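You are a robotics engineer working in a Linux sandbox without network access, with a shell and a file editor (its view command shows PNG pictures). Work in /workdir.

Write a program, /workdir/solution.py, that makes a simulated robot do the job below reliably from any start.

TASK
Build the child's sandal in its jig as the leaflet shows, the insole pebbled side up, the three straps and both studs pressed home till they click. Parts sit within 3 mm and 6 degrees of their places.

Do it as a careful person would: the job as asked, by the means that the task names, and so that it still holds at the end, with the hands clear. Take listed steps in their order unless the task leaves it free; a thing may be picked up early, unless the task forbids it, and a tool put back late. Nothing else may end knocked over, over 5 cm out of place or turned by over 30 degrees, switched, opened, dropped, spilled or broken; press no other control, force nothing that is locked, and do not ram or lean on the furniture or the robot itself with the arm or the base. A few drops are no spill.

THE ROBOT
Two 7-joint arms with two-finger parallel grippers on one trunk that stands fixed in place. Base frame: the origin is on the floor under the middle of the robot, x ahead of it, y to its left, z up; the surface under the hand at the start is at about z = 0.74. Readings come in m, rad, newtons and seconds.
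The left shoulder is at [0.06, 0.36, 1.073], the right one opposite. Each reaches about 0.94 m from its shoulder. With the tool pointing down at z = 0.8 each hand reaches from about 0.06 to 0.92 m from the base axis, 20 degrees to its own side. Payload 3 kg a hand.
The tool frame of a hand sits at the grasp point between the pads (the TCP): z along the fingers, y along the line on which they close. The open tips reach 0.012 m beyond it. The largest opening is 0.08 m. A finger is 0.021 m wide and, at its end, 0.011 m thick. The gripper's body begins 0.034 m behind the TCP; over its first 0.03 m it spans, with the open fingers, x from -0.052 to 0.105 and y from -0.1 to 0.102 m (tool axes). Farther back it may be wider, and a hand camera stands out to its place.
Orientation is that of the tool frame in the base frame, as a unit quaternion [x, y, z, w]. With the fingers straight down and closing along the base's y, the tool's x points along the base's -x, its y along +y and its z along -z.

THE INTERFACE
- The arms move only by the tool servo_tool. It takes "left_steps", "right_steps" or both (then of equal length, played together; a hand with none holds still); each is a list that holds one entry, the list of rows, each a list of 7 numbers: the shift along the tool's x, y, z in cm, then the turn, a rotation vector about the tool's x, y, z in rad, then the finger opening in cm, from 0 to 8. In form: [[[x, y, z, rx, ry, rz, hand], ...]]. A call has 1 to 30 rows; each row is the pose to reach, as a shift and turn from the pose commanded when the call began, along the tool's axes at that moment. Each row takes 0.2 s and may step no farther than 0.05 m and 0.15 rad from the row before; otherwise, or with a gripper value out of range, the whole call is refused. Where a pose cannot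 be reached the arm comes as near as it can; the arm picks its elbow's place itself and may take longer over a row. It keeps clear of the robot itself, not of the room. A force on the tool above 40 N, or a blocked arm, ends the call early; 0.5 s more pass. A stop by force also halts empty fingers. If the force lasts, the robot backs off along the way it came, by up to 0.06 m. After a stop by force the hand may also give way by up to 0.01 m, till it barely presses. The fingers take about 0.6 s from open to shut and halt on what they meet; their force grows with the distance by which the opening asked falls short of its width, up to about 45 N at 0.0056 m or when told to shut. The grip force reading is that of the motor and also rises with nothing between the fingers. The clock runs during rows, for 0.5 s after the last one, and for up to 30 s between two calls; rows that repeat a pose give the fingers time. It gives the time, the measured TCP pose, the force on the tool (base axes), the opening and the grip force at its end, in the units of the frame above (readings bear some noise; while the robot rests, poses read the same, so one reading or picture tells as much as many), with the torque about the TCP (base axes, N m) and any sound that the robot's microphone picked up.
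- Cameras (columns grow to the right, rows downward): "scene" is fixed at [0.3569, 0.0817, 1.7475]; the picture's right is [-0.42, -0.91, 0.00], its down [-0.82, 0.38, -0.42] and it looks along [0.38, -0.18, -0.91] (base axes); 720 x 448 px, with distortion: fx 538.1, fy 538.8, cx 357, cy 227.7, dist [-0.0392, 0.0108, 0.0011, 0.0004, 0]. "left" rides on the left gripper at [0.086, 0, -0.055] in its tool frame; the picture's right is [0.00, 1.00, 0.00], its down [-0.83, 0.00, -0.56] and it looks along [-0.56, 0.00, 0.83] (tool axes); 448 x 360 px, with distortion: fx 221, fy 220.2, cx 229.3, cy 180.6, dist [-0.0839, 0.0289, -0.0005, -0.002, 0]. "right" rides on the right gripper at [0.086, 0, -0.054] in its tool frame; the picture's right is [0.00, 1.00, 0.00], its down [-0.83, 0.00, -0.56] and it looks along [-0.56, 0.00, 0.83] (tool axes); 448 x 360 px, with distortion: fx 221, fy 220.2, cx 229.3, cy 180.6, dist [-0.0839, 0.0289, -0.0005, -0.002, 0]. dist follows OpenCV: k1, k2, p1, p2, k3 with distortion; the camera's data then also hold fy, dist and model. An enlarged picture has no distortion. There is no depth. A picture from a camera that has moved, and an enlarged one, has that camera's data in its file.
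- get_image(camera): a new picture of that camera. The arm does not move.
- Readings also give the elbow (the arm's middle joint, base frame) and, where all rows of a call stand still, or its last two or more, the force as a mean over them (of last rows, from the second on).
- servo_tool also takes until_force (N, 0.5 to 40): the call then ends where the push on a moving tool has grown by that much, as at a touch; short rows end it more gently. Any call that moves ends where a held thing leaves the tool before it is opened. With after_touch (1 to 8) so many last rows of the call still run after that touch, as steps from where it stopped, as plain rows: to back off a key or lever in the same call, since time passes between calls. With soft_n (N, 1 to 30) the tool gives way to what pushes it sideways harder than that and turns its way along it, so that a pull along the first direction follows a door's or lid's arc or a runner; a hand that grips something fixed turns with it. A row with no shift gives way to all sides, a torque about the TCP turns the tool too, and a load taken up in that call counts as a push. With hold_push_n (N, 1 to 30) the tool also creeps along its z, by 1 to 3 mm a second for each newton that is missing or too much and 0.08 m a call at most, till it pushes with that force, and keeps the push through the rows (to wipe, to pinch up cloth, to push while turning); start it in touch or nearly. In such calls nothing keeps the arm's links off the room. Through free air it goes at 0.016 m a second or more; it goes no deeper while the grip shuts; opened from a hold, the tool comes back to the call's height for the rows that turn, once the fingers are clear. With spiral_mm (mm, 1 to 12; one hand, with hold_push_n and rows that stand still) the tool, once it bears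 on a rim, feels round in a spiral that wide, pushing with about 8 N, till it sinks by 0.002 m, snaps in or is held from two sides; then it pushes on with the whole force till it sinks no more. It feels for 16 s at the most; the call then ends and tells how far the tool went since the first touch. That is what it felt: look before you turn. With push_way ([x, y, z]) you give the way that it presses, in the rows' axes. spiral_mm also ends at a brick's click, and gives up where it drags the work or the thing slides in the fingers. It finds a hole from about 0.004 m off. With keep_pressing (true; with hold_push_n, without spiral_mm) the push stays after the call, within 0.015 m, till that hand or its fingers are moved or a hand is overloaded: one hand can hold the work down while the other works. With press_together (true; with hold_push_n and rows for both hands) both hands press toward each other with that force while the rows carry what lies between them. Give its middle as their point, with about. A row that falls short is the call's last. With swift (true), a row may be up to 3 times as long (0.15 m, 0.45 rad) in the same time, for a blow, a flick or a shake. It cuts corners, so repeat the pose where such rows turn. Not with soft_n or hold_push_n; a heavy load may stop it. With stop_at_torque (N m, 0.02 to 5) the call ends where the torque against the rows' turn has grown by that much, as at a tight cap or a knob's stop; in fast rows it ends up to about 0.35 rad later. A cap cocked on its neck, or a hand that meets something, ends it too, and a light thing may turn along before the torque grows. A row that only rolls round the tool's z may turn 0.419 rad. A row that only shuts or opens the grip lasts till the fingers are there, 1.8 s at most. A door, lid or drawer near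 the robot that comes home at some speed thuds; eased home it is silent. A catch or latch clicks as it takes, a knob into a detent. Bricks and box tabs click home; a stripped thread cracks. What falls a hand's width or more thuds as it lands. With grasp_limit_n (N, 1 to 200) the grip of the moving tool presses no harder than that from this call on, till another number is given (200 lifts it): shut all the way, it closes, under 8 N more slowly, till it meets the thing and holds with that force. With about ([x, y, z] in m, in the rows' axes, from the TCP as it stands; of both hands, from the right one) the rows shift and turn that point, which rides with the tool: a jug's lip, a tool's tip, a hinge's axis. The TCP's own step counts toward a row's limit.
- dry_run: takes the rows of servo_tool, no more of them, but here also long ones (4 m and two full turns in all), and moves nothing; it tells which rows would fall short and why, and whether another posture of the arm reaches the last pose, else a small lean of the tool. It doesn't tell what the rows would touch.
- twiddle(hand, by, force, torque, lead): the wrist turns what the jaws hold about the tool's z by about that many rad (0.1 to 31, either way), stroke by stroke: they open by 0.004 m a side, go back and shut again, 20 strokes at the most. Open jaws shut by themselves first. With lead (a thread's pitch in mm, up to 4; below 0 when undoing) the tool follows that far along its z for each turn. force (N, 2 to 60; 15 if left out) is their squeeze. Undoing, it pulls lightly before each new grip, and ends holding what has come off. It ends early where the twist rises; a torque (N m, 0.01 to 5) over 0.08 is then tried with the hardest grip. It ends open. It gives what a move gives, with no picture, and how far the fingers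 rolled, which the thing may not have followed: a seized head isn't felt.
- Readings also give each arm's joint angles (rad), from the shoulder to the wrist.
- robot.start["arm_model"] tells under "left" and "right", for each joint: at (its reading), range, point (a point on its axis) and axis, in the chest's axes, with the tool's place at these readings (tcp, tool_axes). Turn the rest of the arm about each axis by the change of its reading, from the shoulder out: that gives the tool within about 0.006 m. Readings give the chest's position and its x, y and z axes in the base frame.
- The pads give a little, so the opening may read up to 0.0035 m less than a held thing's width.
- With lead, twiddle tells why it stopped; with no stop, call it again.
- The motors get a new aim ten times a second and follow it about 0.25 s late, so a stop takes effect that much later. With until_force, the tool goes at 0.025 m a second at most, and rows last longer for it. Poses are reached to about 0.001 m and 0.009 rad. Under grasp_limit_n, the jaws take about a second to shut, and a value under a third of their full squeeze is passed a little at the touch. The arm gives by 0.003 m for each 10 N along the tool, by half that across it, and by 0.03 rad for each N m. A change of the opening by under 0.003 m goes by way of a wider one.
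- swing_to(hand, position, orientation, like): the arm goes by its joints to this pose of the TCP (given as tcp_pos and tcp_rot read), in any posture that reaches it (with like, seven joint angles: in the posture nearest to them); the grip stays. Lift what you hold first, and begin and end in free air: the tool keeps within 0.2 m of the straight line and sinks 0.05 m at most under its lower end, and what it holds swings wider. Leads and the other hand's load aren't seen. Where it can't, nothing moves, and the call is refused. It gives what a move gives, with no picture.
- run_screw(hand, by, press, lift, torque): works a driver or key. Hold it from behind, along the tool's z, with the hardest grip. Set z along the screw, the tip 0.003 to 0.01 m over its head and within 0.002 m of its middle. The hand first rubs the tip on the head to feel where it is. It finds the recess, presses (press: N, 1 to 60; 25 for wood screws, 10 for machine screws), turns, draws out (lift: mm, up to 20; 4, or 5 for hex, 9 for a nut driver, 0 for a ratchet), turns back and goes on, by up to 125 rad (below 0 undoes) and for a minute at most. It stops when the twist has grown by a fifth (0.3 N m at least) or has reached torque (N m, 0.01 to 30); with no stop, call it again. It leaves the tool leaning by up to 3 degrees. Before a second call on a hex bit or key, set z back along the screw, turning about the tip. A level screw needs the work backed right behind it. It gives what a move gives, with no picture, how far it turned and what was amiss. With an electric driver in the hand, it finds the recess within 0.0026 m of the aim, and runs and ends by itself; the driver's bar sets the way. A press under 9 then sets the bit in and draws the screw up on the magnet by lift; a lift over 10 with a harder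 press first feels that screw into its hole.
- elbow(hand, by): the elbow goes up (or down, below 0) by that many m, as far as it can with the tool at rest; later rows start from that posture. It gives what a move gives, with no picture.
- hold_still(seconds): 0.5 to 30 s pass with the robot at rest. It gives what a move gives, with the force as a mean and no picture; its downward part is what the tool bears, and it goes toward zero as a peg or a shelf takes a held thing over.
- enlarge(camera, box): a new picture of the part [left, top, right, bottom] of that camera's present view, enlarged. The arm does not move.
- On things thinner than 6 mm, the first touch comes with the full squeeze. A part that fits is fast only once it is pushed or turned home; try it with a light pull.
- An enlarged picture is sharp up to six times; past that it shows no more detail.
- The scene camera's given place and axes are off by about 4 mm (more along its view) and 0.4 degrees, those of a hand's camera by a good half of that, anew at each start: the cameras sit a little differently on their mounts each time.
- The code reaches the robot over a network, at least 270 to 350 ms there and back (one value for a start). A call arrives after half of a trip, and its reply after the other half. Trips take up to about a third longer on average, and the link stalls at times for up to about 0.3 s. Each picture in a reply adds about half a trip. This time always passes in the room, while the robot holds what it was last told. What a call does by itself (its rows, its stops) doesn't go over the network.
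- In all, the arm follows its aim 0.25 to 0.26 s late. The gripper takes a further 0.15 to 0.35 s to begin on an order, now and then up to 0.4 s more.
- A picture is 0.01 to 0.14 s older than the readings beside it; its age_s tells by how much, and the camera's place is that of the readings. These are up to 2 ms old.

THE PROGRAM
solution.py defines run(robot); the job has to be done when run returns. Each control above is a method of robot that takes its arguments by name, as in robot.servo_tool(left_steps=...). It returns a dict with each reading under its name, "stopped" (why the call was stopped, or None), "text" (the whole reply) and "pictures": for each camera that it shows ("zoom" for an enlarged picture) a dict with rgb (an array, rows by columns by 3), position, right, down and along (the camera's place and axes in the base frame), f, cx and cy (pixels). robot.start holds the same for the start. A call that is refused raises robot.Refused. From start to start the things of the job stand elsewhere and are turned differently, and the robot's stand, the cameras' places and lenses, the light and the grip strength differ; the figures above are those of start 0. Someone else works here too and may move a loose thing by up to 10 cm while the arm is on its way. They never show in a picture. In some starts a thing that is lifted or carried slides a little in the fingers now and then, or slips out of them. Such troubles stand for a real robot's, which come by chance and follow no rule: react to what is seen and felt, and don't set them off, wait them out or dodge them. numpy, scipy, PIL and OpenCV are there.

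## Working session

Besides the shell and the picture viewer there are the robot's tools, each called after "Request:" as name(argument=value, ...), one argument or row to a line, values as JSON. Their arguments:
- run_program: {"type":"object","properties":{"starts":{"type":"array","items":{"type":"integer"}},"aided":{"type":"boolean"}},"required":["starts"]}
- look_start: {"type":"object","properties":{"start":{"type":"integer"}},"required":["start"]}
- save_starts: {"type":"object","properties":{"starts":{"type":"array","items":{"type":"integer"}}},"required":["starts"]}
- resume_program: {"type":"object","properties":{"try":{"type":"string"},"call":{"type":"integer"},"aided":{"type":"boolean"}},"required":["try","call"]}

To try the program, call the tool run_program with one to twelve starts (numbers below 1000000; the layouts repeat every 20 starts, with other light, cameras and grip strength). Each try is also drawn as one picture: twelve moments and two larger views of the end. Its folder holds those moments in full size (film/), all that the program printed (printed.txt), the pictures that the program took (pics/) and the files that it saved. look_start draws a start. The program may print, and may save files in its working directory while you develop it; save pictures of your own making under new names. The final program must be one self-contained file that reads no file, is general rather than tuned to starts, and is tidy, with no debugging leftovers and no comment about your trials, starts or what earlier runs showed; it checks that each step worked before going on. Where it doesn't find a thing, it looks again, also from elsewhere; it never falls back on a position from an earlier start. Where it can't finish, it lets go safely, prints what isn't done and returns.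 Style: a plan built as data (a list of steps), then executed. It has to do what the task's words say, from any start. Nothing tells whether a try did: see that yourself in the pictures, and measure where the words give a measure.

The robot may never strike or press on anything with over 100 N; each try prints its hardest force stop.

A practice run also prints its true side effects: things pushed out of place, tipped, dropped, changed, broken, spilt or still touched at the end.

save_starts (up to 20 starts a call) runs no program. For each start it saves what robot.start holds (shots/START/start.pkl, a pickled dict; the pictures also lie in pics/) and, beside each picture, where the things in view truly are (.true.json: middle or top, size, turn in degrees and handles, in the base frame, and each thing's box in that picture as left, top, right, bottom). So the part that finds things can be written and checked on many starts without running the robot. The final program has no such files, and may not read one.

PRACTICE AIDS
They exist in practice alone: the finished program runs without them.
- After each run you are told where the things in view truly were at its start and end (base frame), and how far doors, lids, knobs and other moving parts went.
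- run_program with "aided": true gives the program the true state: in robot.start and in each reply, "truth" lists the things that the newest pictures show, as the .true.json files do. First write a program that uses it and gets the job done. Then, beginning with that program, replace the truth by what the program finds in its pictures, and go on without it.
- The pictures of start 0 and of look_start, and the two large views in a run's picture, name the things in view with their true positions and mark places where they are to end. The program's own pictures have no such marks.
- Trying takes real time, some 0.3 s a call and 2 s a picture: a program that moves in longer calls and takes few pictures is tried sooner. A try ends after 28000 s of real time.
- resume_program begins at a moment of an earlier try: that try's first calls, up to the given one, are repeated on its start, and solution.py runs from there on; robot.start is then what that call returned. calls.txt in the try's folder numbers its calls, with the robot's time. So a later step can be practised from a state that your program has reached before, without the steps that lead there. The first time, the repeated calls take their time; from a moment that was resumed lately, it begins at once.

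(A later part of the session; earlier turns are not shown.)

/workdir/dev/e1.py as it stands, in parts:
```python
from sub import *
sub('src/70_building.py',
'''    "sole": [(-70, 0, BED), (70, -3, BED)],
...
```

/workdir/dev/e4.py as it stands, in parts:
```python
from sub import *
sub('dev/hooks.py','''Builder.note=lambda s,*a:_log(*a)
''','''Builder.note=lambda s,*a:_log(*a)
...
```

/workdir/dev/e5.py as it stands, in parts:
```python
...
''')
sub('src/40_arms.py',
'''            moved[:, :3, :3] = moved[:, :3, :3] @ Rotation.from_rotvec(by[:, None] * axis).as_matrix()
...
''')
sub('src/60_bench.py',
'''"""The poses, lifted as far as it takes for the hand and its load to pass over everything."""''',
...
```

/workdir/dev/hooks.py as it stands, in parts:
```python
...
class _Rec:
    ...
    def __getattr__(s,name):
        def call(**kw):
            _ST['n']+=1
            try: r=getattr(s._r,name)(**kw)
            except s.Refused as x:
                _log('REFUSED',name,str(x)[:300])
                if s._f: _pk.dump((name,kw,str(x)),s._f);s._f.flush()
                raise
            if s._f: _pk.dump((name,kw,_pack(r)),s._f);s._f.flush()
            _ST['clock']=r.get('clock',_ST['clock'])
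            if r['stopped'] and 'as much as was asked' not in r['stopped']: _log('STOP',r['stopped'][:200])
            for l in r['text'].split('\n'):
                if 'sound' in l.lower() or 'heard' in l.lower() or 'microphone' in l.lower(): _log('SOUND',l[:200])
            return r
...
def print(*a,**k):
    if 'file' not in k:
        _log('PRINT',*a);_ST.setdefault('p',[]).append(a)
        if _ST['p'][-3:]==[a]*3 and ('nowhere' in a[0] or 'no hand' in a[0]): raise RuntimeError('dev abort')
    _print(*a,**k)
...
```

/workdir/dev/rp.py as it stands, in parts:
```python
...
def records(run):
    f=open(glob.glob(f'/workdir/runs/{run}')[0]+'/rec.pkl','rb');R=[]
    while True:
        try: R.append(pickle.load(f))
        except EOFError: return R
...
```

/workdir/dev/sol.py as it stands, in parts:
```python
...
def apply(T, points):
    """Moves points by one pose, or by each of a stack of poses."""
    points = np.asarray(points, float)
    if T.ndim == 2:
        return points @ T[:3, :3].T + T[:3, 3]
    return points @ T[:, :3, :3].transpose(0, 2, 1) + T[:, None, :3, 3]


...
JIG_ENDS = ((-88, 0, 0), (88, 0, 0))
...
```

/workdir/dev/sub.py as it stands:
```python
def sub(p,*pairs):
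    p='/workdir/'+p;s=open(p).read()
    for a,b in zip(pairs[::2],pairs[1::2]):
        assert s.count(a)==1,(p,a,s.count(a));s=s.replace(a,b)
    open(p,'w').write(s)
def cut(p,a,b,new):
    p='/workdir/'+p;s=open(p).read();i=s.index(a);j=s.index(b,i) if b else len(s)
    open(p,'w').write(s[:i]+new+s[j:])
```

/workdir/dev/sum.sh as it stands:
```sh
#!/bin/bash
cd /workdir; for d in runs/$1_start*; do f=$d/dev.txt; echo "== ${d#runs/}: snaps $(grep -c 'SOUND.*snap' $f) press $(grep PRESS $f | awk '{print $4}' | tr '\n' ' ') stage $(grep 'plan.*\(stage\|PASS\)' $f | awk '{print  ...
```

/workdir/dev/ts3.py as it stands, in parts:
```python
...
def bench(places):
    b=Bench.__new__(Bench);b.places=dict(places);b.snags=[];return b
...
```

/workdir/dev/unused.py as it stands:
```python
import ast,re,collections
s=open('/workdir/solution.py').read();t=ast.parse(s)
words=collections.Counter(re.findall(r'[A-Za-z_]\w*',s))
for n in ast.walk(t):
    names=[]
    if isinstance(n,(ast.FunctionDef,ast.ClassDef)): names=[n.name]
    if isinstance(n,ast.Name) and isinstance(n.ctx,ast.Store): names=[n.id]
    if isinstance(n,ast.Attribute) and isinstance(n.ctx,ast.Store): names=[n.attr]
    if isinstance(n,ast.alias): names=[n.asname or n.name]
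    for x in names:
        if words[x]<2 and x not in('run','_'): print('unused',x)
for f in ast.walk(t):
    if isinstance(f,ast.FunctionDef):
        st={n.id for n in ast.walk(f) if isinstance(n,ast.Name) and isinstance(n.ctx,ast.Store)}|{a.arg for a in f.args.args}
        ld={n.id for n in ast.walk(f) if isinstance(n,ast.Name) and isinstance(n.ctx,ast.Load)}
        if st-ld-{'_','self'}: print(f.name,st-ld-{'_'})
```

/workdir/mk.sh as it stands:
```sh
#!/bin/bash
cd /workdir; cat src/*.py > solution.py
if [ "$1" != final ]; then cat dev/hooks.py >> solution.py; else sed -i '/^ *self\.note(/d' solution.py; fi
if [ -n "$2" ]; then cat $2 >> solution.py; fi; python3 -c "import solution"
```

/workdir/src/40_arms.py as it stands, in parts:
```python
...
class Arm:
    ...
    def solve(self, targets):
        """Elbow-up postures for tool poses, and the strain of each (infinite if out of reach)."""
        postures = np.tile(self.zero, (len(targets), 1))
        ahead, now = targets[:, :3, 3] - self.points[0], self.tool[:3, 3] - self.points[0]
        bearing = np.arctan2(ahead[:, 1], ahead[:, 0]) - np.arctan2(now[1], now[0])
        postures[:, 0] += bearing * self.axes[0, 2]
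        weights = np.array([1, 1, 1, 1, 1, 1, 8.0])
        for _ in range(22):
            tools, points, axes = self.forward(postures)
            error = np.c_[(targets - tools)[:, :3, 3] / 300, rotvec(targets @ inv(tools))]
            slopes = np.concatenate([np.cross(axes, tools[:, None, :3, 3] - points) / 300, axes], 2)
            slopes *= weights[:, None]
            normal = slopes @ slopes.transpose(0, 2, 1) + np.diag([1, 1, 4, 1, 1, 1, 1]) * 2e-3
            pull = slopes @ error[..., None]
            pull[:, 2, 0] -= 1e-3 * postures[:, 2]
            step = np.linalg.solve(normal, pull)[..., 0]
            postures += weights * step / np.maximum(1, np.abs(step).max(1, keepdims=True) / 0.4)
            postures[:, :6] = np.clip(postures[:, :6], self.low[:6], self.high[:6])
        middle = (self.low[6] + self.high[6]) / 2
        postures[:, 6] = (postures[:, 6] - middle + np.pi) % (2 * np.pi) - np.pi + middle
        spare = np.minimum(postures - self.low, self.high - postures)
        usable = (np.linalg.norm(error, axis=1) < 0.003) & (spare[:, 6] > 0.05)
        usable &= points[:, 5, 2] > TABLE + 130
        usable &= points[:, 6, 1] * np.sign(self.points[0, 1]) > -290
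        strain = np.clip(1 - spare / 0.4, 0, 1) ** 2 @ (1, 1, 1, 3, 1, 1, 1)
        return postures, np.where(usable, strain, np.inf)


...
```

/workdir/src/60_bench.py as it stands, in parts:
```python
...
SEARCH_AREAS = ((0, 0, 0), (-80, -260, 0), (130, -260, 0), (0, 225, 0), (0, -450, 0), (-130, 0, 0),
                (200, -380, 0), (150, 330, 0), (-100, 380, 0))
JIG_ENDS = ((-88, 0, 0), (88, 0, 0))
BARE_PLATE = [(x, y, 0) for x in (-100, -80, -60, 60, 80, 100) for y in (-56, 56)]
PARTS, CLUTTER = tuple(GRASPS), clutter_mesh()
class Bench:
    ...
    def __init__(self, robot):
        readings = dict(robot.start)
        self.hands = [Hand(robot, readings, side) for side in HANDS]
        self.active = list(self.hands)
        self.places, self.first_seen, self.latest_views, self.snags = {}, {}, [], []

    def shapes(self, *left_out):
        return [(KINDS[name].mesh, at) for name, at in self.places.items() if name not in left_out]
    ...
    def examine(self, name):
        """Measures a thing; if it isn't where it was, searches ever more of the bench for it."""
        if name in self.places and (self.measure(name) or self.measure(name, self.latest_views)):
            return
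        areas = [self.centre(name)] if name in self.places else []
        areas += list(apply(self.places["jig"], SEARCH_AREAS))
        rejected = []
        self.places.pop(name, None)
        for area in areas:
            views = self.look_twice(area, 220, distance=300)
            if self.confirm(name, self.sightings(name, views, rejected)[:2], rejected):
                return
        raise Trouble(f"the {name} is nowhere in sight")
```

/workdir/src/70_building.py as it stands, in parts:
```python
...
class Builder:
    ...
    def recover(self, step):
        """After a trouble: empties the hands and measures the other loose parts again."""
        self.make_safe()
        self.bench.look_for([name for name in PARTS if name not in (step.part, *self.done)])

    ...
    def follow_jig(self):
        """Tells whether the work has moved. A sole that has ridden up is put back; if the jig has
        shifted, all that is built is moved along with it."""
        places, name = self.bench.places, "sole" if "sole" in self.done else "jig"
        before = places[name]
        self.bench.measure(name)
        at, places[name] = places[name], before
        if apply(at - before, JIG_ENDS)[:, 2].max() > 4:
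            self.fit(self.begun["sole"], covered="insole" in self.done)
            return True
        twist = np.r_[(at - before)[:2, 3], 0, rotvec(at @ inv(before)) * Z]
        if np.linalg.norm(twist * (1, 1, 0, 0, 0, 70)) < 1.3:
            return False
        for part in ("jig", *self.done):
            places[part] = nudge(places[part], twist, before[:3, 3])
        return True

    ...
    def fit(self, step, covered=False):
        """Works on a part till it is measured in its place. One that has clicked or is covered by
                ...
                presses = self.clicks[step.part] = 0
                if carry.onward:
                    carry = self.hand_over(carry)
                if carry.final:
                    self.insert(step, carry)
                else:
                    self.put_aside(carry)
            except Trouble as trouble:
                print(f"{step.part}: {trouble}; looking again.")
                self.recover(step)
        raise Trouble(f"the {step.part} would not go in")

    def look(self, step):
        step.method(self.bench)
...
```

```bash
cd /workdir; cp dev/final_029.py solution.py; dev/sum.sh 033; for s in 53 41; do echo "=== $s"; awk '/LIFTED/{p=1} /DONE (ring|toe strap|heel strap)/{if(p)print; p=0} p' runs/033_start$s/dev.txt | grep -E "LIFTED|offset|PRESS|PRINT|DONE|plan|measure sole|measure jig" | cut -c1-130 | head -60; done
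```

```text
== 033_start41: snaps 5 press cushion sole sole sole heel sole  stage  false 3 [634 1294s] END real 2069.26 cpu 198.45
== 033_start44: snaps 5 press sole sole core sole  stage toe  false 2 [719 1368s] END real 2245.10 cpu 151.30
== 033_start47: snaps 3 press sole sole heel  stage  false 164 [2981 7682s] END real 9587.76 cpu 2082.34
[512 1012s] REFUSED swing_to it found no way there; nothing moved
[514 1022s] REFUSED swing_to it found no way there; nothing moved
[553 1137s] REFUSED swing_to it found no way there; nothing moved
[555 1141s] REFUSED swing_to it found no way there; nothing moved
[1285 3260s] REFUSED swing_to it found no way there; nothing moved
[1287 3264s] REFUSED swing_to it found no way there; nothing moved
[1626 4240s] REFUSED swing_to it found no way there; nothing moved
[1798 4706s] REFUSED swing_to it found no way there; nothing moved
[1800 4716s] REFUSED swing_to it found no way there; nothing moved
[1927 5064s] REFUSED swing_to it found no way there; nothing moved
[1929 5067s] REFUSED swing_to it found no way there; nothing moved
[1933 5075s] REFUSED swing_to it found no way there; nothing moved
[1935 5079s] REFUSED swing_to it found no way there; nothing moved
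[1997 5240s] REFUSED swing_to it found no way there; nothing moved
[1999 5244s] REFUSED swing_to it found no way there; nothing moved
[2003 5252s] REFUSED swing_to it found no way there; nothing moved
[2005 5256s] REFUSED swing_to it found no way there; nothing moved
[2071 5430s] REFUSED swing_to it found no way there; nothing moved
[2073 5433s] REFUSED swing_to it found no way there; nothing moved
[2077 5440s] REFUSED swing_to it found no way there; nothing moved
[2079 5444s] REFUSED swing_to it found no way there; nothing moved
[2141 5606s] REFUSED swing_to it found no way there; nothing moved
[2143 5609s] REFUSED swing_to it found no way there; nothing moved
[2147 5616s] REFUSED swing_to it found no way there; nothing moved
[2149 5621s] REFUSED swing_to it found no way there; nothing moved
[2219 5805s] REFUSED swing_to it found no way there; nothing moved
[2221 5808s] REFUSED swing_to it found no way there; nothing moved
[2225 5816s] REFUSED swing_to it found no way there; nothing moved
[2227 5820s] REFUSED swing_to it found no way there; nothing moved
[2301 6004s] REFUSED swing_to it found no way there; nothing moved
[2303 6006s] REFUSED swing_to it found no way there; nothing moved
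[2307 6014s] REFUSED swing_to it found no way there; nothing moved
[2309 6018s] REFUSED swing_to it found no way there; nothing moved
[2375 6201s] REFUSED swing_to it found no way there; nothing moved
[2377 6204s] REFUSED swing_to it found no way there; nothing moved
[2381 6212s] REFUSED swing_to it found no way there; nothing moved
[2383 6217s] REFUSED swing_to it found no way there; nothing moved
[2453 6407s] REFUSED swing_to it found no way there; nothing moved
[2455 6411s] REFUSED swing_to it found no way there; nothing moved
[2459 6419s] REFUSED swing_to it found no way there; nothing moved
[2461 6424s] REFUSED swing_to it found no way there; nothing moved
[2523 6579s] REFUSED swing_to it found no way there; nothing moved
[2525 6582s] REFUSED swing_to it found no way there; nothing moved
[2529 6590s] REFUSED swing_to it found no way there; nothing moved
[2531 6594s] REFUSED swing_to it found no way there; nothing moved
[2593 6750s] REFUSED swing_to it found no way there; nothing moved
[2595 6753s] REFUSED swing_to it found no way there; nothing moved
[2599 6761s] REFUSED swing_to it found no way there; nothing moved
[2601 6765s] REFUSED swing_to it found no way there; nothing moved
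[2667 6932s] REFUSED swing_to it found no way there; nothing moved
[2669 6935s] REFUSED swing_to it found no way there; nothing moved
[2673 6944s] REFUSED swing_to it found no way there; nothing moved
[2675 6948s] REFUSED swing_to it found no way there; nothing moved
[2737 7098s] REFUSED swing_to it found no way there; nothing moved
[2739 7101s] REFUSED swing_to it found no way there; nothing moved
[2743 7109s] REFUSED swing_to it found no way there; nothing moved
[2745 7113s] REFUSED swing_to it found no way there; nothing moved
[2815 7290s] REFUSED swing_to it found no way there; nothing moved
[2817 7293s] REFUSED swing_to it found no way there; nothing moved
[2821 7301s] REFUSED swing_to it found no way there; nothing moved
[2823 7305s] REFUSED swing_to it found no way there; nothing moved
[2889 7465s] REFUSED swing_to it found no way there; nothing moved
[2891 7468s] REFUSED swing_to it found no way there; nothing moved
[2895 7476s] REFUSED swing_to it found no way there; nothing moved
[2897 7480s] REFUSED swing_to it found no way there; nothing moved
[2963 7641s] REFUSED swing_to it found no way there; nothing moved
[2965 7645s] REFUSED swing_to it found no way there; nothing moved
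[2969 7653s] REFUSED swing_to it found no way there; nothing moved
[2971 7658s] REFUSED swing_to it found no way there; nothing moved
== 033_start53: snaps 5 press sole sole toe heel sole sole sole sole sole sole sole  stage  false 8 [685 1351s] END real 2248.01 cpu 211.81
=== 53
[182 342s] LIFTED rim
[188 351s] offset ring [12.2,3.3] [-6.8,1.5,10.1] base (613.5,64.7,763.0) y0.3 t0.0
[192 363s] measure sole True (607.4,66.5,769.0) y0.4 t3.3 [0.76, 0.79] 4.13
[196 372s] measure sole True (607.3,66.6,769.1) y0.4 t3.3 [0.79, 0.77] 5.11
[196 372s] offset sole [9.7,3.3] [-7.2,2.1,6.1] base (614.9,64.7,752.0) y0.0 t0.0
[196 372s] PRESS sole
[212 415s] measure sole True (609.0,65.6,768.0) y0.5 t3.4 [0.75, 0.76] 4.16
[212 415s] offset sole [7.6,3.4] [-5.5,1.1,5.] base (614.9,64.7,752.0) y0.0 t0.0
[216 426s] measure jig False (614.9,64.7,752.0) y0.0 t0.0 [0.53, -1] 3.26
[216 426s] PRESS sole
[232 462s] measure sole True (610.8,65.4,767.4) y0.6 t3.1 [0.74, 0.74] 4.45
[232 462s] offset sole [5.8,3.1] [-3.7,0.9,4.4] base (614.9,64.7,752.0) y0.0 t0.0
[236 474s] measure jig False (614.9,64.7,752.0) y0.0 t0.0 [0.51, -1] 2.75
[236 474s] plan sole left final w58.3 tilt 3/0 0.08
[268 525s] measure sole True (613.5,65.3,762.4) y-0.1 t0.1 [0.74, 0.75] 1.08
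[268 525s] offset sole [1.3,0.1] [-1.,0.7,-0.6] base (614.9,64.7,752.0) y0.0 t0.0
[268 525s] DONE sole
[272 531s] offset ring [0.5,0.4] [-0.5,0.1,0.] base (613.4,65.3,763.0) y-0.0 t0.0
[272 531s] DONE ring
[372 707s] LIFTED by toe strap [-3.6,-3.,1.7]
[381 721s] offset toe strap [4.2,2.3] [0.4,-0.2,4.2] base (613.6,65.8,763.0) y-0.0 t0.0
[385 732s] measure sole True (614.7,64.9,766.1) y-0.1 t0.0 [0.66, 0.64] 5.30
[389 743s] offset toe strap [4.6,2.4] [-0.9,-0.,4.5] base (615.0,65.3,763.0) y-0.0 t0.0
[393 754s] measure sole True (614.8,64.9,766.4) y-0.1 t0.0 [0.65, 0.62] 6.52
[393 754s] PRESS toe strap
[407 791s] offset toe strap [0.1,0.4] [-0.1,-0.1,-0.6] base (614.6,65.3,763.0) y-0.0 t0.0
[407 791s] DONE toe strap
[478 920s] LIFTED by heel strap [-0.6,-0.5,0.9]
[486 934s] offset heel strap [8.3,3.3] [-1.8,-0.1,8.1] base (614.1,65.1,763.0) y-0.1 t0.0
[490 944s] measure sole False (614.1,65.1,763.0) y-0.1 t0.0 [0.42, 0.43] 6.07
[490 944s] PRESS heel strap
[503 978s] offset heel strap [8.6,3.2] [-2.5,0.1,8.3] base (614.8,65.1,763.0) y-0.0 t0.0
[507 988s] measure sole True (611.7,64.9,767.0) y0.3 t0.0 [0.55, 0.53] 4.34
[511 1001s] measure sole True (611.7,64.8,766.8) y0.3 t0.0 [0.55, 0.53] 5.24
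[511 1001s] offset sole [5.6,0.3] [-3.9,1.1,3.8] base (616.0,63.9,752.0) y-0.0 t0.0
[511 1001s] PRESS sole
[525 1037s] measure sole True (611.7,64.4,766.9) y-0.1 t0.0 [0.61, 0.55] 5.63
[525 1037s] offset sole [5.6,0.1] [-3.9,0.7,3.9] base (616.0,63.9,752.0) y-0.0 t0.0
[529 1049s] measure jig False (616.0,63.9,752.0) y-0.0 t0.0 [0.17, 0.0] 3.54
[529 1049s] PRESS sole
[546 1088s] measure sole True (613.3,64.5,762.5) y-0.5 t0.0 [0.72, 0.75] 1.47
[546 1088s] offset sole [2.4,0.5] [-2.3,0.8,-0.5] base (616.0,63.9,752.0) y-0.0 t0.0
[550 1095s] measure jig False (616.0,63.9,752.0) y-0.0 t0.0 [-1, -1] 3.52
[550 1095s] PRESS sole
[564 1129s] measure sole True (613.6,64.6,762.5) y-0.7 t0.4 [0.72, 0.68] 1.11
[564 1129s] offset sole [2.3,0.8] [-2.1,0.9,-0.5] base (616.0,63.9,752.0) y-0.0 t0.0
[564 1129s] DONE sole
[568 1136s] offset heel strap [0.2,0.3] [0.2,-0.1,-0.4] base (613.5,64.4,763.0) y-0.7 t0.0
[568 1136s] DONE heel strap
=== 41
[200 392s] LIFTED rim
[206 401s] offset ring [10.,3.4] [-4.6,0.1,8.9] base (664.6,-36.5,763.0) y0.1 t0.0
[210 413s] measure sole True (660.0,-35.6,767.7) y0.3 t2.8 [0.7, 0.63] 8.47
[214 427s] measure sole True (659.9,-35.8,767.9) y0.3 t2.8 [0.66, 0.71] 4.28
[214 427s] offset sole [7.3,2.8] [-5.3,0.1,4.9] base (665.6,-35.8,752.0) y0.3 t0.0
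[214 427s] PRESS sole
[231 469s] measure sole True (661.8,-35.7,767.4) y0.2 t3.0 [0.66, 0.64] 8.86
[231 469s] offset sole [5.7,3.] [-3.5,0.3,4.4] base (665.6,-35.8,752.0) y0.3 t0.0
[235 485s] measure jig False (665.6,-35.8,752.0) y0.3 t0.0 [0.44, -1] 3.24
[235 485s] PRESS sole
[251 520s] measure sole True (662.5,-35.9,767.4) y0.4 t3.1 [0.65, 0.65] 7.53
[251 520s] offset sole [5.2,3.1] [-2.8,0.,4.4] base (665.6,-35.8,752.0) y0.3 t0.0
[255 535s] measure jig False (665.6,-35.8,752.0) y0.3 t0.0 [0.36, -1] 3.13
[255 535s] plan sole right final w58.3 tilt 23/20 0.11
[288 594s] measure sole True (664.9,-36.6,762.6) y-0.1 t0.3 [0.66, 0.64] 6.18
[288 594s] offset sole [0.7,0.5] [-0.4,-0.7,-0.4] base (665.6,-35.8,752.0) y0.3 t0.0
[288 594s] DONE sole
[292 606s] offset ring [0.3,3.3] [0.2,0.1,0.2] base (664.9,-35.8,763.0) y-0.2 t0.0
[292 606s] DONE ring
[392 797s] LIFTED by toe strap [-1.9,-1.7,0.8]
[401 813s] offset toe strap [6.1,2.6] [1.2,0.7,5.9] base (664.5,-35.7,763.0) y-0.3 t0.0
[405 824s] measure sole True (666.5,-35.2,766.5) y0.1 t0.0 [0.63, 0.57] 5.58
[409 836s] offset toe strap [6.,2.4] [-1.6,-0.6,5.8] base (667.2,-34.9,763.0) y0.0 t0.0
[413 846s] measure sole True (666.7,-35.5,767.0) y0.1 t0.0 [0.65, 0.52] 5.52
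[417 858s] measure sole True (666.7,-35.3,766.9) y0.0 t0.0 [0.51, 0.66] 5.93
[417 858s] offset sole [3.9,0.7] [-0.6,0.2,3.9] base (667.6,-35.3,752.0) y0.7 t0.0
[417 858s] PRESS sole
[432 894s] measure sole True (666.1,-35.7,763.2) y0.0 t0.8 [0.64, 0.65] 6.28
[432 894s] offset sole [1.3,1.] [-1.3,-0.3,0.2] base (667.6,-35.3,752.0) y0.7 t0.0
[432 894s] DONE sole
[436 906s] offset toe strap [0.3,0.4] [-0.2,0.1,-1.5] base (666.1,-35.8,763.0) y0.0 t0.0
[436 906s] DONE toe strap
[501 1023s] LIFTED by heel strap [-0.3,0.3,-0.7]
[509 1035s] offset heel strap [8.8,3.3] [-2.4,-0.,8.5] base (665.6,-35.9,763.0) y-0.0 t0.0
[513 1048s] measure sole False (665.6,-35.9,763.0) y-0.0 t0.0 [0.35, 0.35] 4.31
[513 1048s] PRESS heel strap
[537 1094s] offset heel strap [0.4,0.5] [-0.2,0.3,-0.7] base (664.4,-36.1,763.0) y-0.2 t0.0
[537 1094s] DONE heel strap
```

```bash
cd /workdir/dev; export OMP_NUM_THREADS=1 OPENBLAS_NUM_THREADS=1; f=../runs/033_start47/dev.txt; awk '/LIFTED by heel/{p=1} p' $f | grep -E "LIFTED|offset|PRESS|PRINT|DONE|plan|measure" | cut -c1-130 | head -14; python3 - <<'E'
from rp import *
np.set_printoptions(precision=2,suppress=True,linewidth=200)
R=records('033_start47')
for a,b in ((508,518),(2062,2084)):
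  for k in range(a,b):
    n,kw,r=R[k]
    if n=='swing_to':
        h=kw['hand'];print(k,h,np.array(kw['position']),np.array(kw['orientation']),np.array(kw['like']),r if isinstance(r,str) else np.array(r[h+'_joint angles']))
    elif n=='servo_tool':
        h='left' if 'left_steps' in kw else 'right';print(k,'servo',h,len(kw[h+'_steps'][0]),np.array(r[h+'_tcp_pos']),np.array(r[h+'_joint angles']),r['stopped'],[l[:150] for l in r['text'].split('\n') if 'reach' in l])
    else: print(k,n)
E
```

```text
[455 862s] LIFTED by heel strap [-0.1,-0.9,-1.2]
[463 876s] measure heel strap True (583.1,65.3,800.0) y0.4 t3.4 [0.65, 0.61] 4.90
[463 876s] offset heel strap [8.9,3.4] [-2.2,0.5,8.7] base (664.4,63.4,763.0) y0.0 t0.0
[467 890s] measure sole False (664.4,63.4,763.0) y0.0 t0.0 [0.28, 0.47] 4.46
[467 890s] PRESS heel strap
[483 926s] measure heel strap True (583.0,65.5,799.8) y0.0 t3.1 [0.71, 0.8] 2.23
[483 926s] offset heel strap [9.,3.1] [-2.6,1.1,8.5] base (664.8,63.1,763.0) y0.1 t0.0
[487 935s] measure sole True (660.7,64.1,767.6) y0.5 t0.0 [0.58, 0.49] 4.74
[491 945s] measure sole False (664.8,63.1,763.0) y0.1 t0.0 [0.34, 0.47] 4.60
[495 962s] measure sole False (664.8,63.1,763.0) y0.1 t0.0 [0.29, 0.23] 5.92
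[507 1001s] measure sole False (329.1,-137.6,800.1) y145.8 t126.0 [0.03, 0.05] 4.01
[518 1033s] measure sole False (352.2,-405.3,806.4) y50.1 t150.8 [0.06, 0.03] 4.85
[532 1073s] measure sole False (448.8,561.8,800.4) y96.5 t25.8 [0.03, 0.05] 4.11
[536 1085s] measure sole False (809.1,491.7,806.7) y49.3 t36.6 [0.0, 0.01] 4.44
508 left [ 0.62 -0.13  0.95] [ 0.87  0.5  -0.    0.  ] [ 0.71  0.75  0.    1.27 -0.    1.12 -1.38] [ 0.72  0.75 -0.01  1.27  0.01  1.12 -1.38]
509 enlarge
510 left [ 0.52 -0.16  0.95] [ 0.26  0.97 -0.    0.  ] [ 0.84  0.55  0.    1.6  -0.    0.99  0.32] [ 0.87  0.55 -0.04  1.6   0.02  0.99  0.31]
511 enlarge
512 left [ 0.28 -0.28  0.92] [ 0.5   0.87 -0.    0.  ] [ 1.24  0.57  0.    1.66 -0.    0.91  0.19] it found no way there; nothing moved
513 left [0.56 0.2  0.95] [0. 1. 0. 0.] [ 0.31  0.1   0.    2.28 -0.    0.76  0.31] [ 0.39  0.1  -0.08  2.29  0.01  0.75  0.3 ]
514 left [ 0.28 -0.28  0.92] [ 0.5   0.87 -0.    0.  ] [ 1.24  0.57  0.    1.66 -0.    0.91  0.19] it found no way there; nothing moved
515 servo left 28 [ 0.28 -0.28  0.92] [ 0.67  0.7   0.69  1.64 -0.51  0.99  0.49] None []
516 enlarge
517 left [ 0.42 -0.28  0.92] [ 0.87  0.5  -0.    0.  ] [ 1.06  0.76  0.    1.34 -0.    1.04 -1.04] [ 1.03  0.76  0.03  1.34 -0.03  1.04 -1.02]
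2062 left [0.6  0.51 0.95] [ 0.87  0.5  -0.    0.  ] [-0.27  0.2   0.    2.14 -0.    0.8  -2.37] [-0.33  0.2   0.06  2.15 -0.02  0.8  -2.35]
2063 enlarge
2064 left [0.5  0.48 0.95] [ 0.26  0.97 -0.    0.  ] [-0.28 -0.09  0.    2.52 -0.    0.71 -0.8 ] [-0.28 -0.09  0.    2.52  0.01  0.71 -0.8 ]
2065 enlarge
2066 left [0.58 0.08 0.92] [ 0.71  0.71 -0.    0.  ] [ 0.5   0.32  0.    2.05 -0.    0.78 -1.07] [ 0.45  0.32  0.05  2.05 -0.03  0.78 -1.05]
2067 enlarge
2068 left [0.62 0.04 0.92] [ 1. -0. -0. -0.] [ 0.52  0.45  0.    1.84 -0.    0.85 -2.62] [ 0.5   0.45  0.03  1.84 -0.02  0.86 -2.6 ]
2069 enlarge
2070 left [0.38 0.55 1.  ] [0. 1. 0. 0.] [-0.54 -0.44  0.    2.72  0.    0.86 -0.54] [-0.53 -0.45 -0.01  2.72 -0.    0.87 -0.54]
2071 right [0.26 0.27 0.94] [ 0.97 -0.26 -0.   -0.  ] [ 1.25  0.48  0.01  1.74 -0.01  0.93 -1.35] it found no way there; nothing moved
2072 right [ 0.56 -0.2   0.95] [0. 1. 0. 0.] [ 0.3   0.1   0.01  2.29 -0.    0.76  0.31] [ 0.27  0.1   0.04  2.29 -0.01  0.76  0.32]
2073 right [0.26 0.27 0.94] [ 0.97 -0.26 -0.   -0.  ] [ 1.25  0.48  0.01  1.74 -0.01  0.93 -1.35] it found no way there; nothing moved
2074 servo right 20 [0.4  0.17 0.96] [ 0.58  0.4   0.47  1.87 -0.23  0.93 -0.76] None []
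2075 servo right 8 [0.26 0.27 0.94] [ 0.76  0.56  0.58  1.73 -0.35  0.97 -1.15] None []
2076 enlarge
2077 right [0.17 0.25 0.94] [-0.5   0.87  0.    0.  ] [ 1.38  0.35  0.01  1.94 -0.    0.85  0.34] it found no way there; nothing moved
2078 right [ 0.56 -0.2   0.95] [0. 1. 0. 0.] [ 0.3   0.1   0.01  2.29 -0.    0.76  0.31] [ 0.3   0.1   0.01  2.29 -0.    0.76  0.32]
2079 right [0.17 0.25 0.94] [-0.5   0.87  0.    0.  ] [ 1.38  0.35  0.01  1.94 -0.    0.85  0.34] it found no way there; nothing moved
2080 servo right 28 [0.25 0.22 0.95] [ 0.84  0.34  0.45  1.97 -0.19  0.87  0.46] None ['right hand out of reach, approached as far as the arm can: row 24 (row 24: the arm would meet the other arm; short by 0.004 m and 0.0 rad)']
2081 right [ 0.67 -0.03  0.86] [0. 1. 0. 0.] [ 0.48  0.69  0.01  1.63 -0.01  0.82  0.5 ] [ 0.48  0.69  0.02  1.63 -0.01  0.82  0.5 ]
2082 enlarge
2083 right [ 0.68 -0.05  0.86] [-0.71  0.71  0.    0.  ] [ 0.45  0.71  0.01  1.6  -0.01  0.83 -1.1 ] [ 0.43  0.71  0.04  1.6  -0.04  0.84 -1.08]
```

```bash
cd /workdir/dev; PYTHONPATH=. python3 - <<'E'
from sub import *
sub('src/70_building.py',
'''        if apply(at - before, JIG_ENDS)[:, 2].max() > 4:
            self.fit(self.begun["sole"], covered="insole" in self.done)
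            return True
''','''        if apply(at - before, JIG_ENDS)[:, 2].max() > 4:
            if "insole" not in self.begun:
                self.fit(self.begun["sole"])
            return "insole" not in self.begun
''',
'''        """Tells whether the work has moved. A sole that has ridden up is put back; if the jig has
        shifted, all that is built is moved along with it."""
''','''        """Tells whether the work has moved. A bare sole that has ridden up is put back; if the jig
        has shifted, all that is built is moved along with it."""
''',
'''                print(f"{step.part}: {trouble}; looking again.")
                self.recover(step)
''','''                print(f"{step.part}: {trouble}; looking again.")
                self.recover(step)
                if step.part not in self.bench.places:
                    raise
''')
sub('src/40_arms.py','''        usable &= points[:, 6, 1] * np.sign(self.points[0, 1]) > -290
''','''        across = -points[:, 6, 1] * np.sign(self.points[0, 1])
        usable &= across < np.minimum(290, points[:, 6, 0] - 60)
''')
sub('dev/hooks.py','''            _ST['n']+=1
''','''            _ST['n']+=1
            if _ST['n']>1100: raise RuntimeError('dev abort: too many calls')
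''')
E
cd ..; grep -E "offset (cushion|core)|PRESS (cushion|core)" runs/033_start41/dev.txt runs/033_start44/dev.txt | cut -c1-150;  awk '/plan toe/{p=1} /DONE toe/{p=0} p' runs/033_start44/dev.txt | cut -c1-150 | awk 'NR<14 || NR>30' | head -50
```

```text
runs/033_start41/dev.txt:[116 229s] offset cushion [0.8,4.8] [-0.5,0.6,-0.1] base (664.6,-36.6,763.0) y0.1 t0.0
runs/033_start41/dev.txt:[120 237s] PRESS cushion
runs/033_start41/dev.txt:[135 271s] offset cushion [0.1,0.3] [-0.,0.1,-0.1] base (664.7,-36.1,763.0) y-0.0 t0.0
runs/033_start41/dev.txt:[321 662s] offset core [0.5,0.3] [-0.5,0.1,-0.2] base (596.5,-34.9,763.7) y-0.2 t0.0
runs/033_start44/dev.txt:[125 227s] offset cushion [0.3,0.2] [0.1,0.3,-0.1] base (664.2,14.8,763.0) y-0.2 t0.0
runs/033_start44/dev.txt:[312 600s] offset core [2.4,21.7] [-0.3,0.4,2.3] base (595.7,16.6,763.7) y0.2 t0.0
runs/033_start44/dev.txt:[316 609s] PRESS core
runs/033_start44/dev.txt:[333 644s] offset core [0.6,0.5] [-0.4,0.4,-0.2] base (595.8,17.3,763.7) y0.2 t0.0
[379 726s] plan toe strap right final w21.0 tilt 32/32 2.59
[386 746s] picked toe strap 20.40
[392 757s] hold 0.32 0.52 2.40
[392 757s] load shift [-0.7,-0.1,-1.6] rot [2.3,-0.6,-0.] open 20.40
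[394 759s] hold 0.30 0.43 2.70
[394 759s] load shift [0.5,-0.7,0.2] rot [2.4,0.7,-1.] open 20.40
[395 762s] mouth 13.50 13.48 [0.,0.] [0.3,0.2] [0.5,-0.1,0.2] [-20.,0.,0.]
[396 763s] mouth 11.30 13.18 [0.,-0.] [0.6,0.2] [-0.5,1.1,2.9] [-50.,-10.,-30.]
[397 764s] mouth 9.10 12.68 [0.,0.1] [0.7,0.5] [1.1,-0.3,5.] [-230.,-60.,20.]
[398 766s] mouth 6.90 12.48 [0.1,0.1] [0.8,0.6] [-0.7,2.,7.] [-220.,-30.,-10.]
[399 767s] mouth 4.70 12.28 [0.,0.2] [1.5,0.6] [-1.7,0.3,14.4] [-240.,90.,-30.]
[400 769s] mouth 12.98 12.58 [-0.6,0.3] [-1.4,-0.6] [-0.1,0.4,0.] [20.,-20.,-10.]
[401 770s] mouth 10.78 12.38 [-0.6,0.3] [-0.2,-0.6] [-2.2,-0.2,2.8] [0.,50.,-30.]
[419 796s] mouth 8.08 12.08 [-2.2,-0.5] [-1.8,-0.6] [-1.1,-1.5,6.4] [130.,70.,10.]
[420 797s] mouth 5.88 11.48 [-2.3,-0.7] [-1.6,-0.8] [-1.8,0.2,8.] [310.,50.,20.]
[421 798s] mouth 3.68 11.08 [-2.5,-0.6] [-1.4,-1.2] [-0.5,-0.7,11.9] [260.,130.,-40.]
[422 800s] mouth 11.78 11.78 [-2.4,-1.] [-2.3,-0.7] [1.7,-1.2,1.2] [20.,-30.,-10.]
[422 800s] PRINT toe strap: the toe strap found no way in; looking again.
[430 823s] felt 3.50 at [-0.,0.3,2.7] [0.2,0.1,0.9]
[439 838s] measure instep strap True (688.8,-220.8,778.2) y-62.2 t0.2 [0.77, 0.82] 0.82
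[443 844s] measure heel strap True (580.9,-132.1,777.7) y44.0 t1.7 [0.88, 0.82] 2.15
[447 853s] measure pink stud True (521.0,-379.6,747.0) y5.2 t0.8 [0.84, 0.81] 0.82
[451 859s] measure yellow stud True (647.7,-348.8,747.6) y13.9 t0.2 [0.89, 0.87] 0.78
[455 867s] measure toe strap True (922.0,-288.1,762.6) y72.1 t0.5 [0.78, 0.78] 0.86
[459 876s] measure sole True (664.3,14.9,763.3) y0.2 t0.5 [0.67, 0.71] 1.29
[459 876s] plan toe strap right stage (730.4,-404.6,762.8) y162.0 t0.0 gap4.0 slack5 w22.0 tilt 21/21 3.87
[469 901s] picked toe strap 19.70
[484 933s] measure toe strap True (732.0,-404.5,762.8) y161.4 t0.2 [0.72, 0.69] 0.78
[488 942s] measure sole True (664.3,15.1,763.2) y0.2 t0.2 [0.72, 0.74] 1.25
[488 942s] plan toe strap right final w21.0 tilt 0/0 0.52
[495 958s] picked toe strap 20.50
[500 964s] hold 0.73 0.80 1.29
[500 964s] load shift [-0.1,-0.1,0.3] rot [1.2,-0.5,0.2] open 20.50
[502 966s] hold 0.81 0.82 0.43
[502 966s] load shift [0.,-0.,0.] rot [0.,-0.,0.] open 20.50
[503 968s] mouth 13.50 13.78 [0.,0.] [-0.3,0.3] [0.2,-1.1,0.1] [-10.,-20.,20.]
[504 970s] mouth 11.30 11.48 [0.,-0.1] [-0.1,0.4] [0.5,-0.4,-0.5] [20.,0.,-20.]
[505 971s] mouth 9.10 10.28 [0.1,-0.1] [0.4,0.8] [-0.2,-1.6,1.4] [-140.,50.,-30.]
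[506 972s] mouth 6.90 7.58 [0.,-0.3] [0.4,0.] [0.1,-1.1,1.5] [-80.,20.,0.]
[507 973s] mouth 4.70 4.18 [0.1,-0.4] [0.5,-0.1] [-1.9,0.7,-0.4] [-10.,40.,-70.]
[508 975s] push 3.88 [0.4,0.2,-0.1] [-30.,-40.,10.] 0
[509 977s] push 2.78 [-1.3,-4.1,2.2] [-120.,-20.,-10.] 0
[510 978s] SOUND heard: snap
[510 978s] push 1.88 [-1.7,-5.2,4.1] [100.,-20.,-40.] 0
[511 980s] push 1.78 [-7.6,-4.2,8.9] [140.,20.,-20.] 1
[512 981s] push 1.68 [-3.7,-2.4,7.7] [190.,0.,30.] 1
[513 982s] push 1.68 [-1.7,-2.5,7.9] [210.,0.,10.] 1
[514 984s] push 1.68 [0.7,-1.8,8.2] [190.,60.,0.] 1
[515 984s] push 1.68 [0.1,-2.1,8.7] [100.,70.,-10.] 1
[516 986s] push 1.68 [-0.7,-1.8,10.8] [190.,80.,-20.] 1
```

```bash
cd /workdir/dev; PYTHONPATH=. python3 - <<'E'
from sub import *
sub('src/70_building.py',
'''            if "insole" not in self.begun:
                self.fit(self.begun["sole"])
            return "insole" not in self.begun
''','''            bare = "insole" not in self.begun
            if bare:
                self.fit(self.begun["sole"])
            return bare
''')
sub('src/60_bench.py',
'''JIG_ENDS =''','''SEARCH_SHIFTS = ((0, 0, 0), (50, 50, 0), (-50, -50, 0))
JIG_ENDS =''',
'''        self.places, self.first_seen, self.latest_views, self.snags = {}, {}, [], []
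''','''        self.places, self.first_seen, self.latest_views, self.snags = {}, {}, [], []
        self.search_shifts = {name: itertools.cycle(SEARCH_SHIFTS) for name in PARTS}
''',
'''        """Measures a thing; if it isn't where it was, searches ever more of the bench for it."""
''','''        """Measures a thing; if it isn't where it was, searches ever more of the bench for it. A
        repeated search looks from other places."""
''',
'''        areas += list(apply(self.places["jig"], SEARCH_AREAS))
''','''        areas += list(apply(self.places["jig"], SEARCH_AREAS) + next(self.search_shifts[name]))
''')
E
cd ..; ./mk.sh final; awk 'length>100' solution.py; python3 dev/unused.py; diff dev/final_029.py solution.py; ./mk.sh
```

```text
816c816,817
<         usable &= points[:, 6, 1] * np.sign(self.points[0, 1]) > -290
---
>         across = -points[:, 6, 1] * np.sign(self.points[0, 1])
>         usable &= across < np.minimum(290, points[:, 6, 0] - 60)
1333a1335
> SEARCH_SHIFTS = ((0, 0, 0), (50, 50, 0), (-50, -50, 0))
1346a1349
>         self.search_shifts = {name: itertools.cycle(SEARCH_SHIFTS) for name in PARTS}
1575c1578,1579
<         """Measures a thing; if it isn't where it was, searches ever more of the bench for it."""
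---
>         """Measures a thing; if it isn't where it was, searches ever more of the bench for it. A
>         repeated search looks from other places."""
1579c1583
<         areas += list(apply(self.places["jig"], SEARCH_AREAS))
---
>         areas += list(apply(self.places["jig"], SEARCH_AREAS) + next(self.search_shifts[name]))
1642c1646
<     "sole": [(-70, 0, BED), (70, -3, BED)],
---
>     "sole": [(x, 0, RIM + 1) for x in (-70, -35, 70, 85)],
1645c1649
<     "insole": [(-60, 0, 7.2), (0, 3, 7.2), (60, -2, 7.2)],
---
>     "insole": [(x, 0, 7.2) for x in (-60, -35, 0, 60, 83)],
1798c1802,1803
<         """Takes the push off the load, opens just wide enough and rises."""
---
>         """Takes the push off the load, opens just wide enough and rises. A finger that has come
>         to bear on something is eased off it first, or it would drag that up."""
1803a1809,1810
>         if np.linalg.norm(hand.force[:2]) > 1.5:
>             hand.move(pose(giving_way(hand) + 0.8 * unit(hand.force * (1, 1, 0))) @ hand.aim)
1856c1863,1864
<         """Tells whether the jig has shifted, and if so moves all that is built along with it."""
---
>         """Tells whether the work has moved. A bare sole that has ridden up is put back; if the jig
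>         has shifted, all that is built is moved along with it."""
1860a1869,1873
>         if apply(at - before, JIG_ENDS)[:, 2].max() > 4:
>             bare = "insole" not in self.begun
>             if bare:
>                 self.fit(self.begun["sole"])
>             return bare
1927d1939
<         point = points[np.argmax(apply(at, points)[:, 2] - apply(goal, points)[:, 2])]
1929,1930c1941,1944
<         access = Access(bench.hands, bench.relief(name), taps, pose(apply(at, point))[None], 0, 1.5)
<         if not np.isfinite(access.best.min()):
---
>         spots = np.array([pose(point) for point in apply(at, points)])
>         access = Access(bench.hands, bench.relief(name), taps, spots, 0, 1.5)
>         cost = access.cost - 10 * apply(at - goal, points)[:, 2:]
>         if not np.isfinite(cost.min()):
1932,1933c1946,1947
<         number, tap = np.unravel_index(access.best.argmin(), access.best.shape)
<         hand, tool = bench.hands[number], access.tools[0, tap]
---
>         number, spot, tap = np.unravel_index(cost.argmin(), cost.shape)
>         hand, tool = bench.hands[number], access.tools[spot, tap]
1938,1939c1952,1953
<         hand.feel(shift(z=-3) @ tool, 3.5)
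<         astray = apply(goal, kind.mesh.centre) - apply(at, kind.mesh.centre)
---
>         hand.feel(shift(z=-16) @ tool, 3.5)
>         astray = apply(goal - at, points[spot] if name in LONG_PARTS else kind.mesh.centre)
1941c1955
<             over = pose(astray * (1.2, 1.2, 0) - 1.5 * Z)
---
>             over = pose((astray + np.clip(astray, -1.5, 1.5)) * (1, 1, 0) - 1.5 * Z)
2063a2078,2079
>                 if step.part not in self.bench.places:
>                     raise
```

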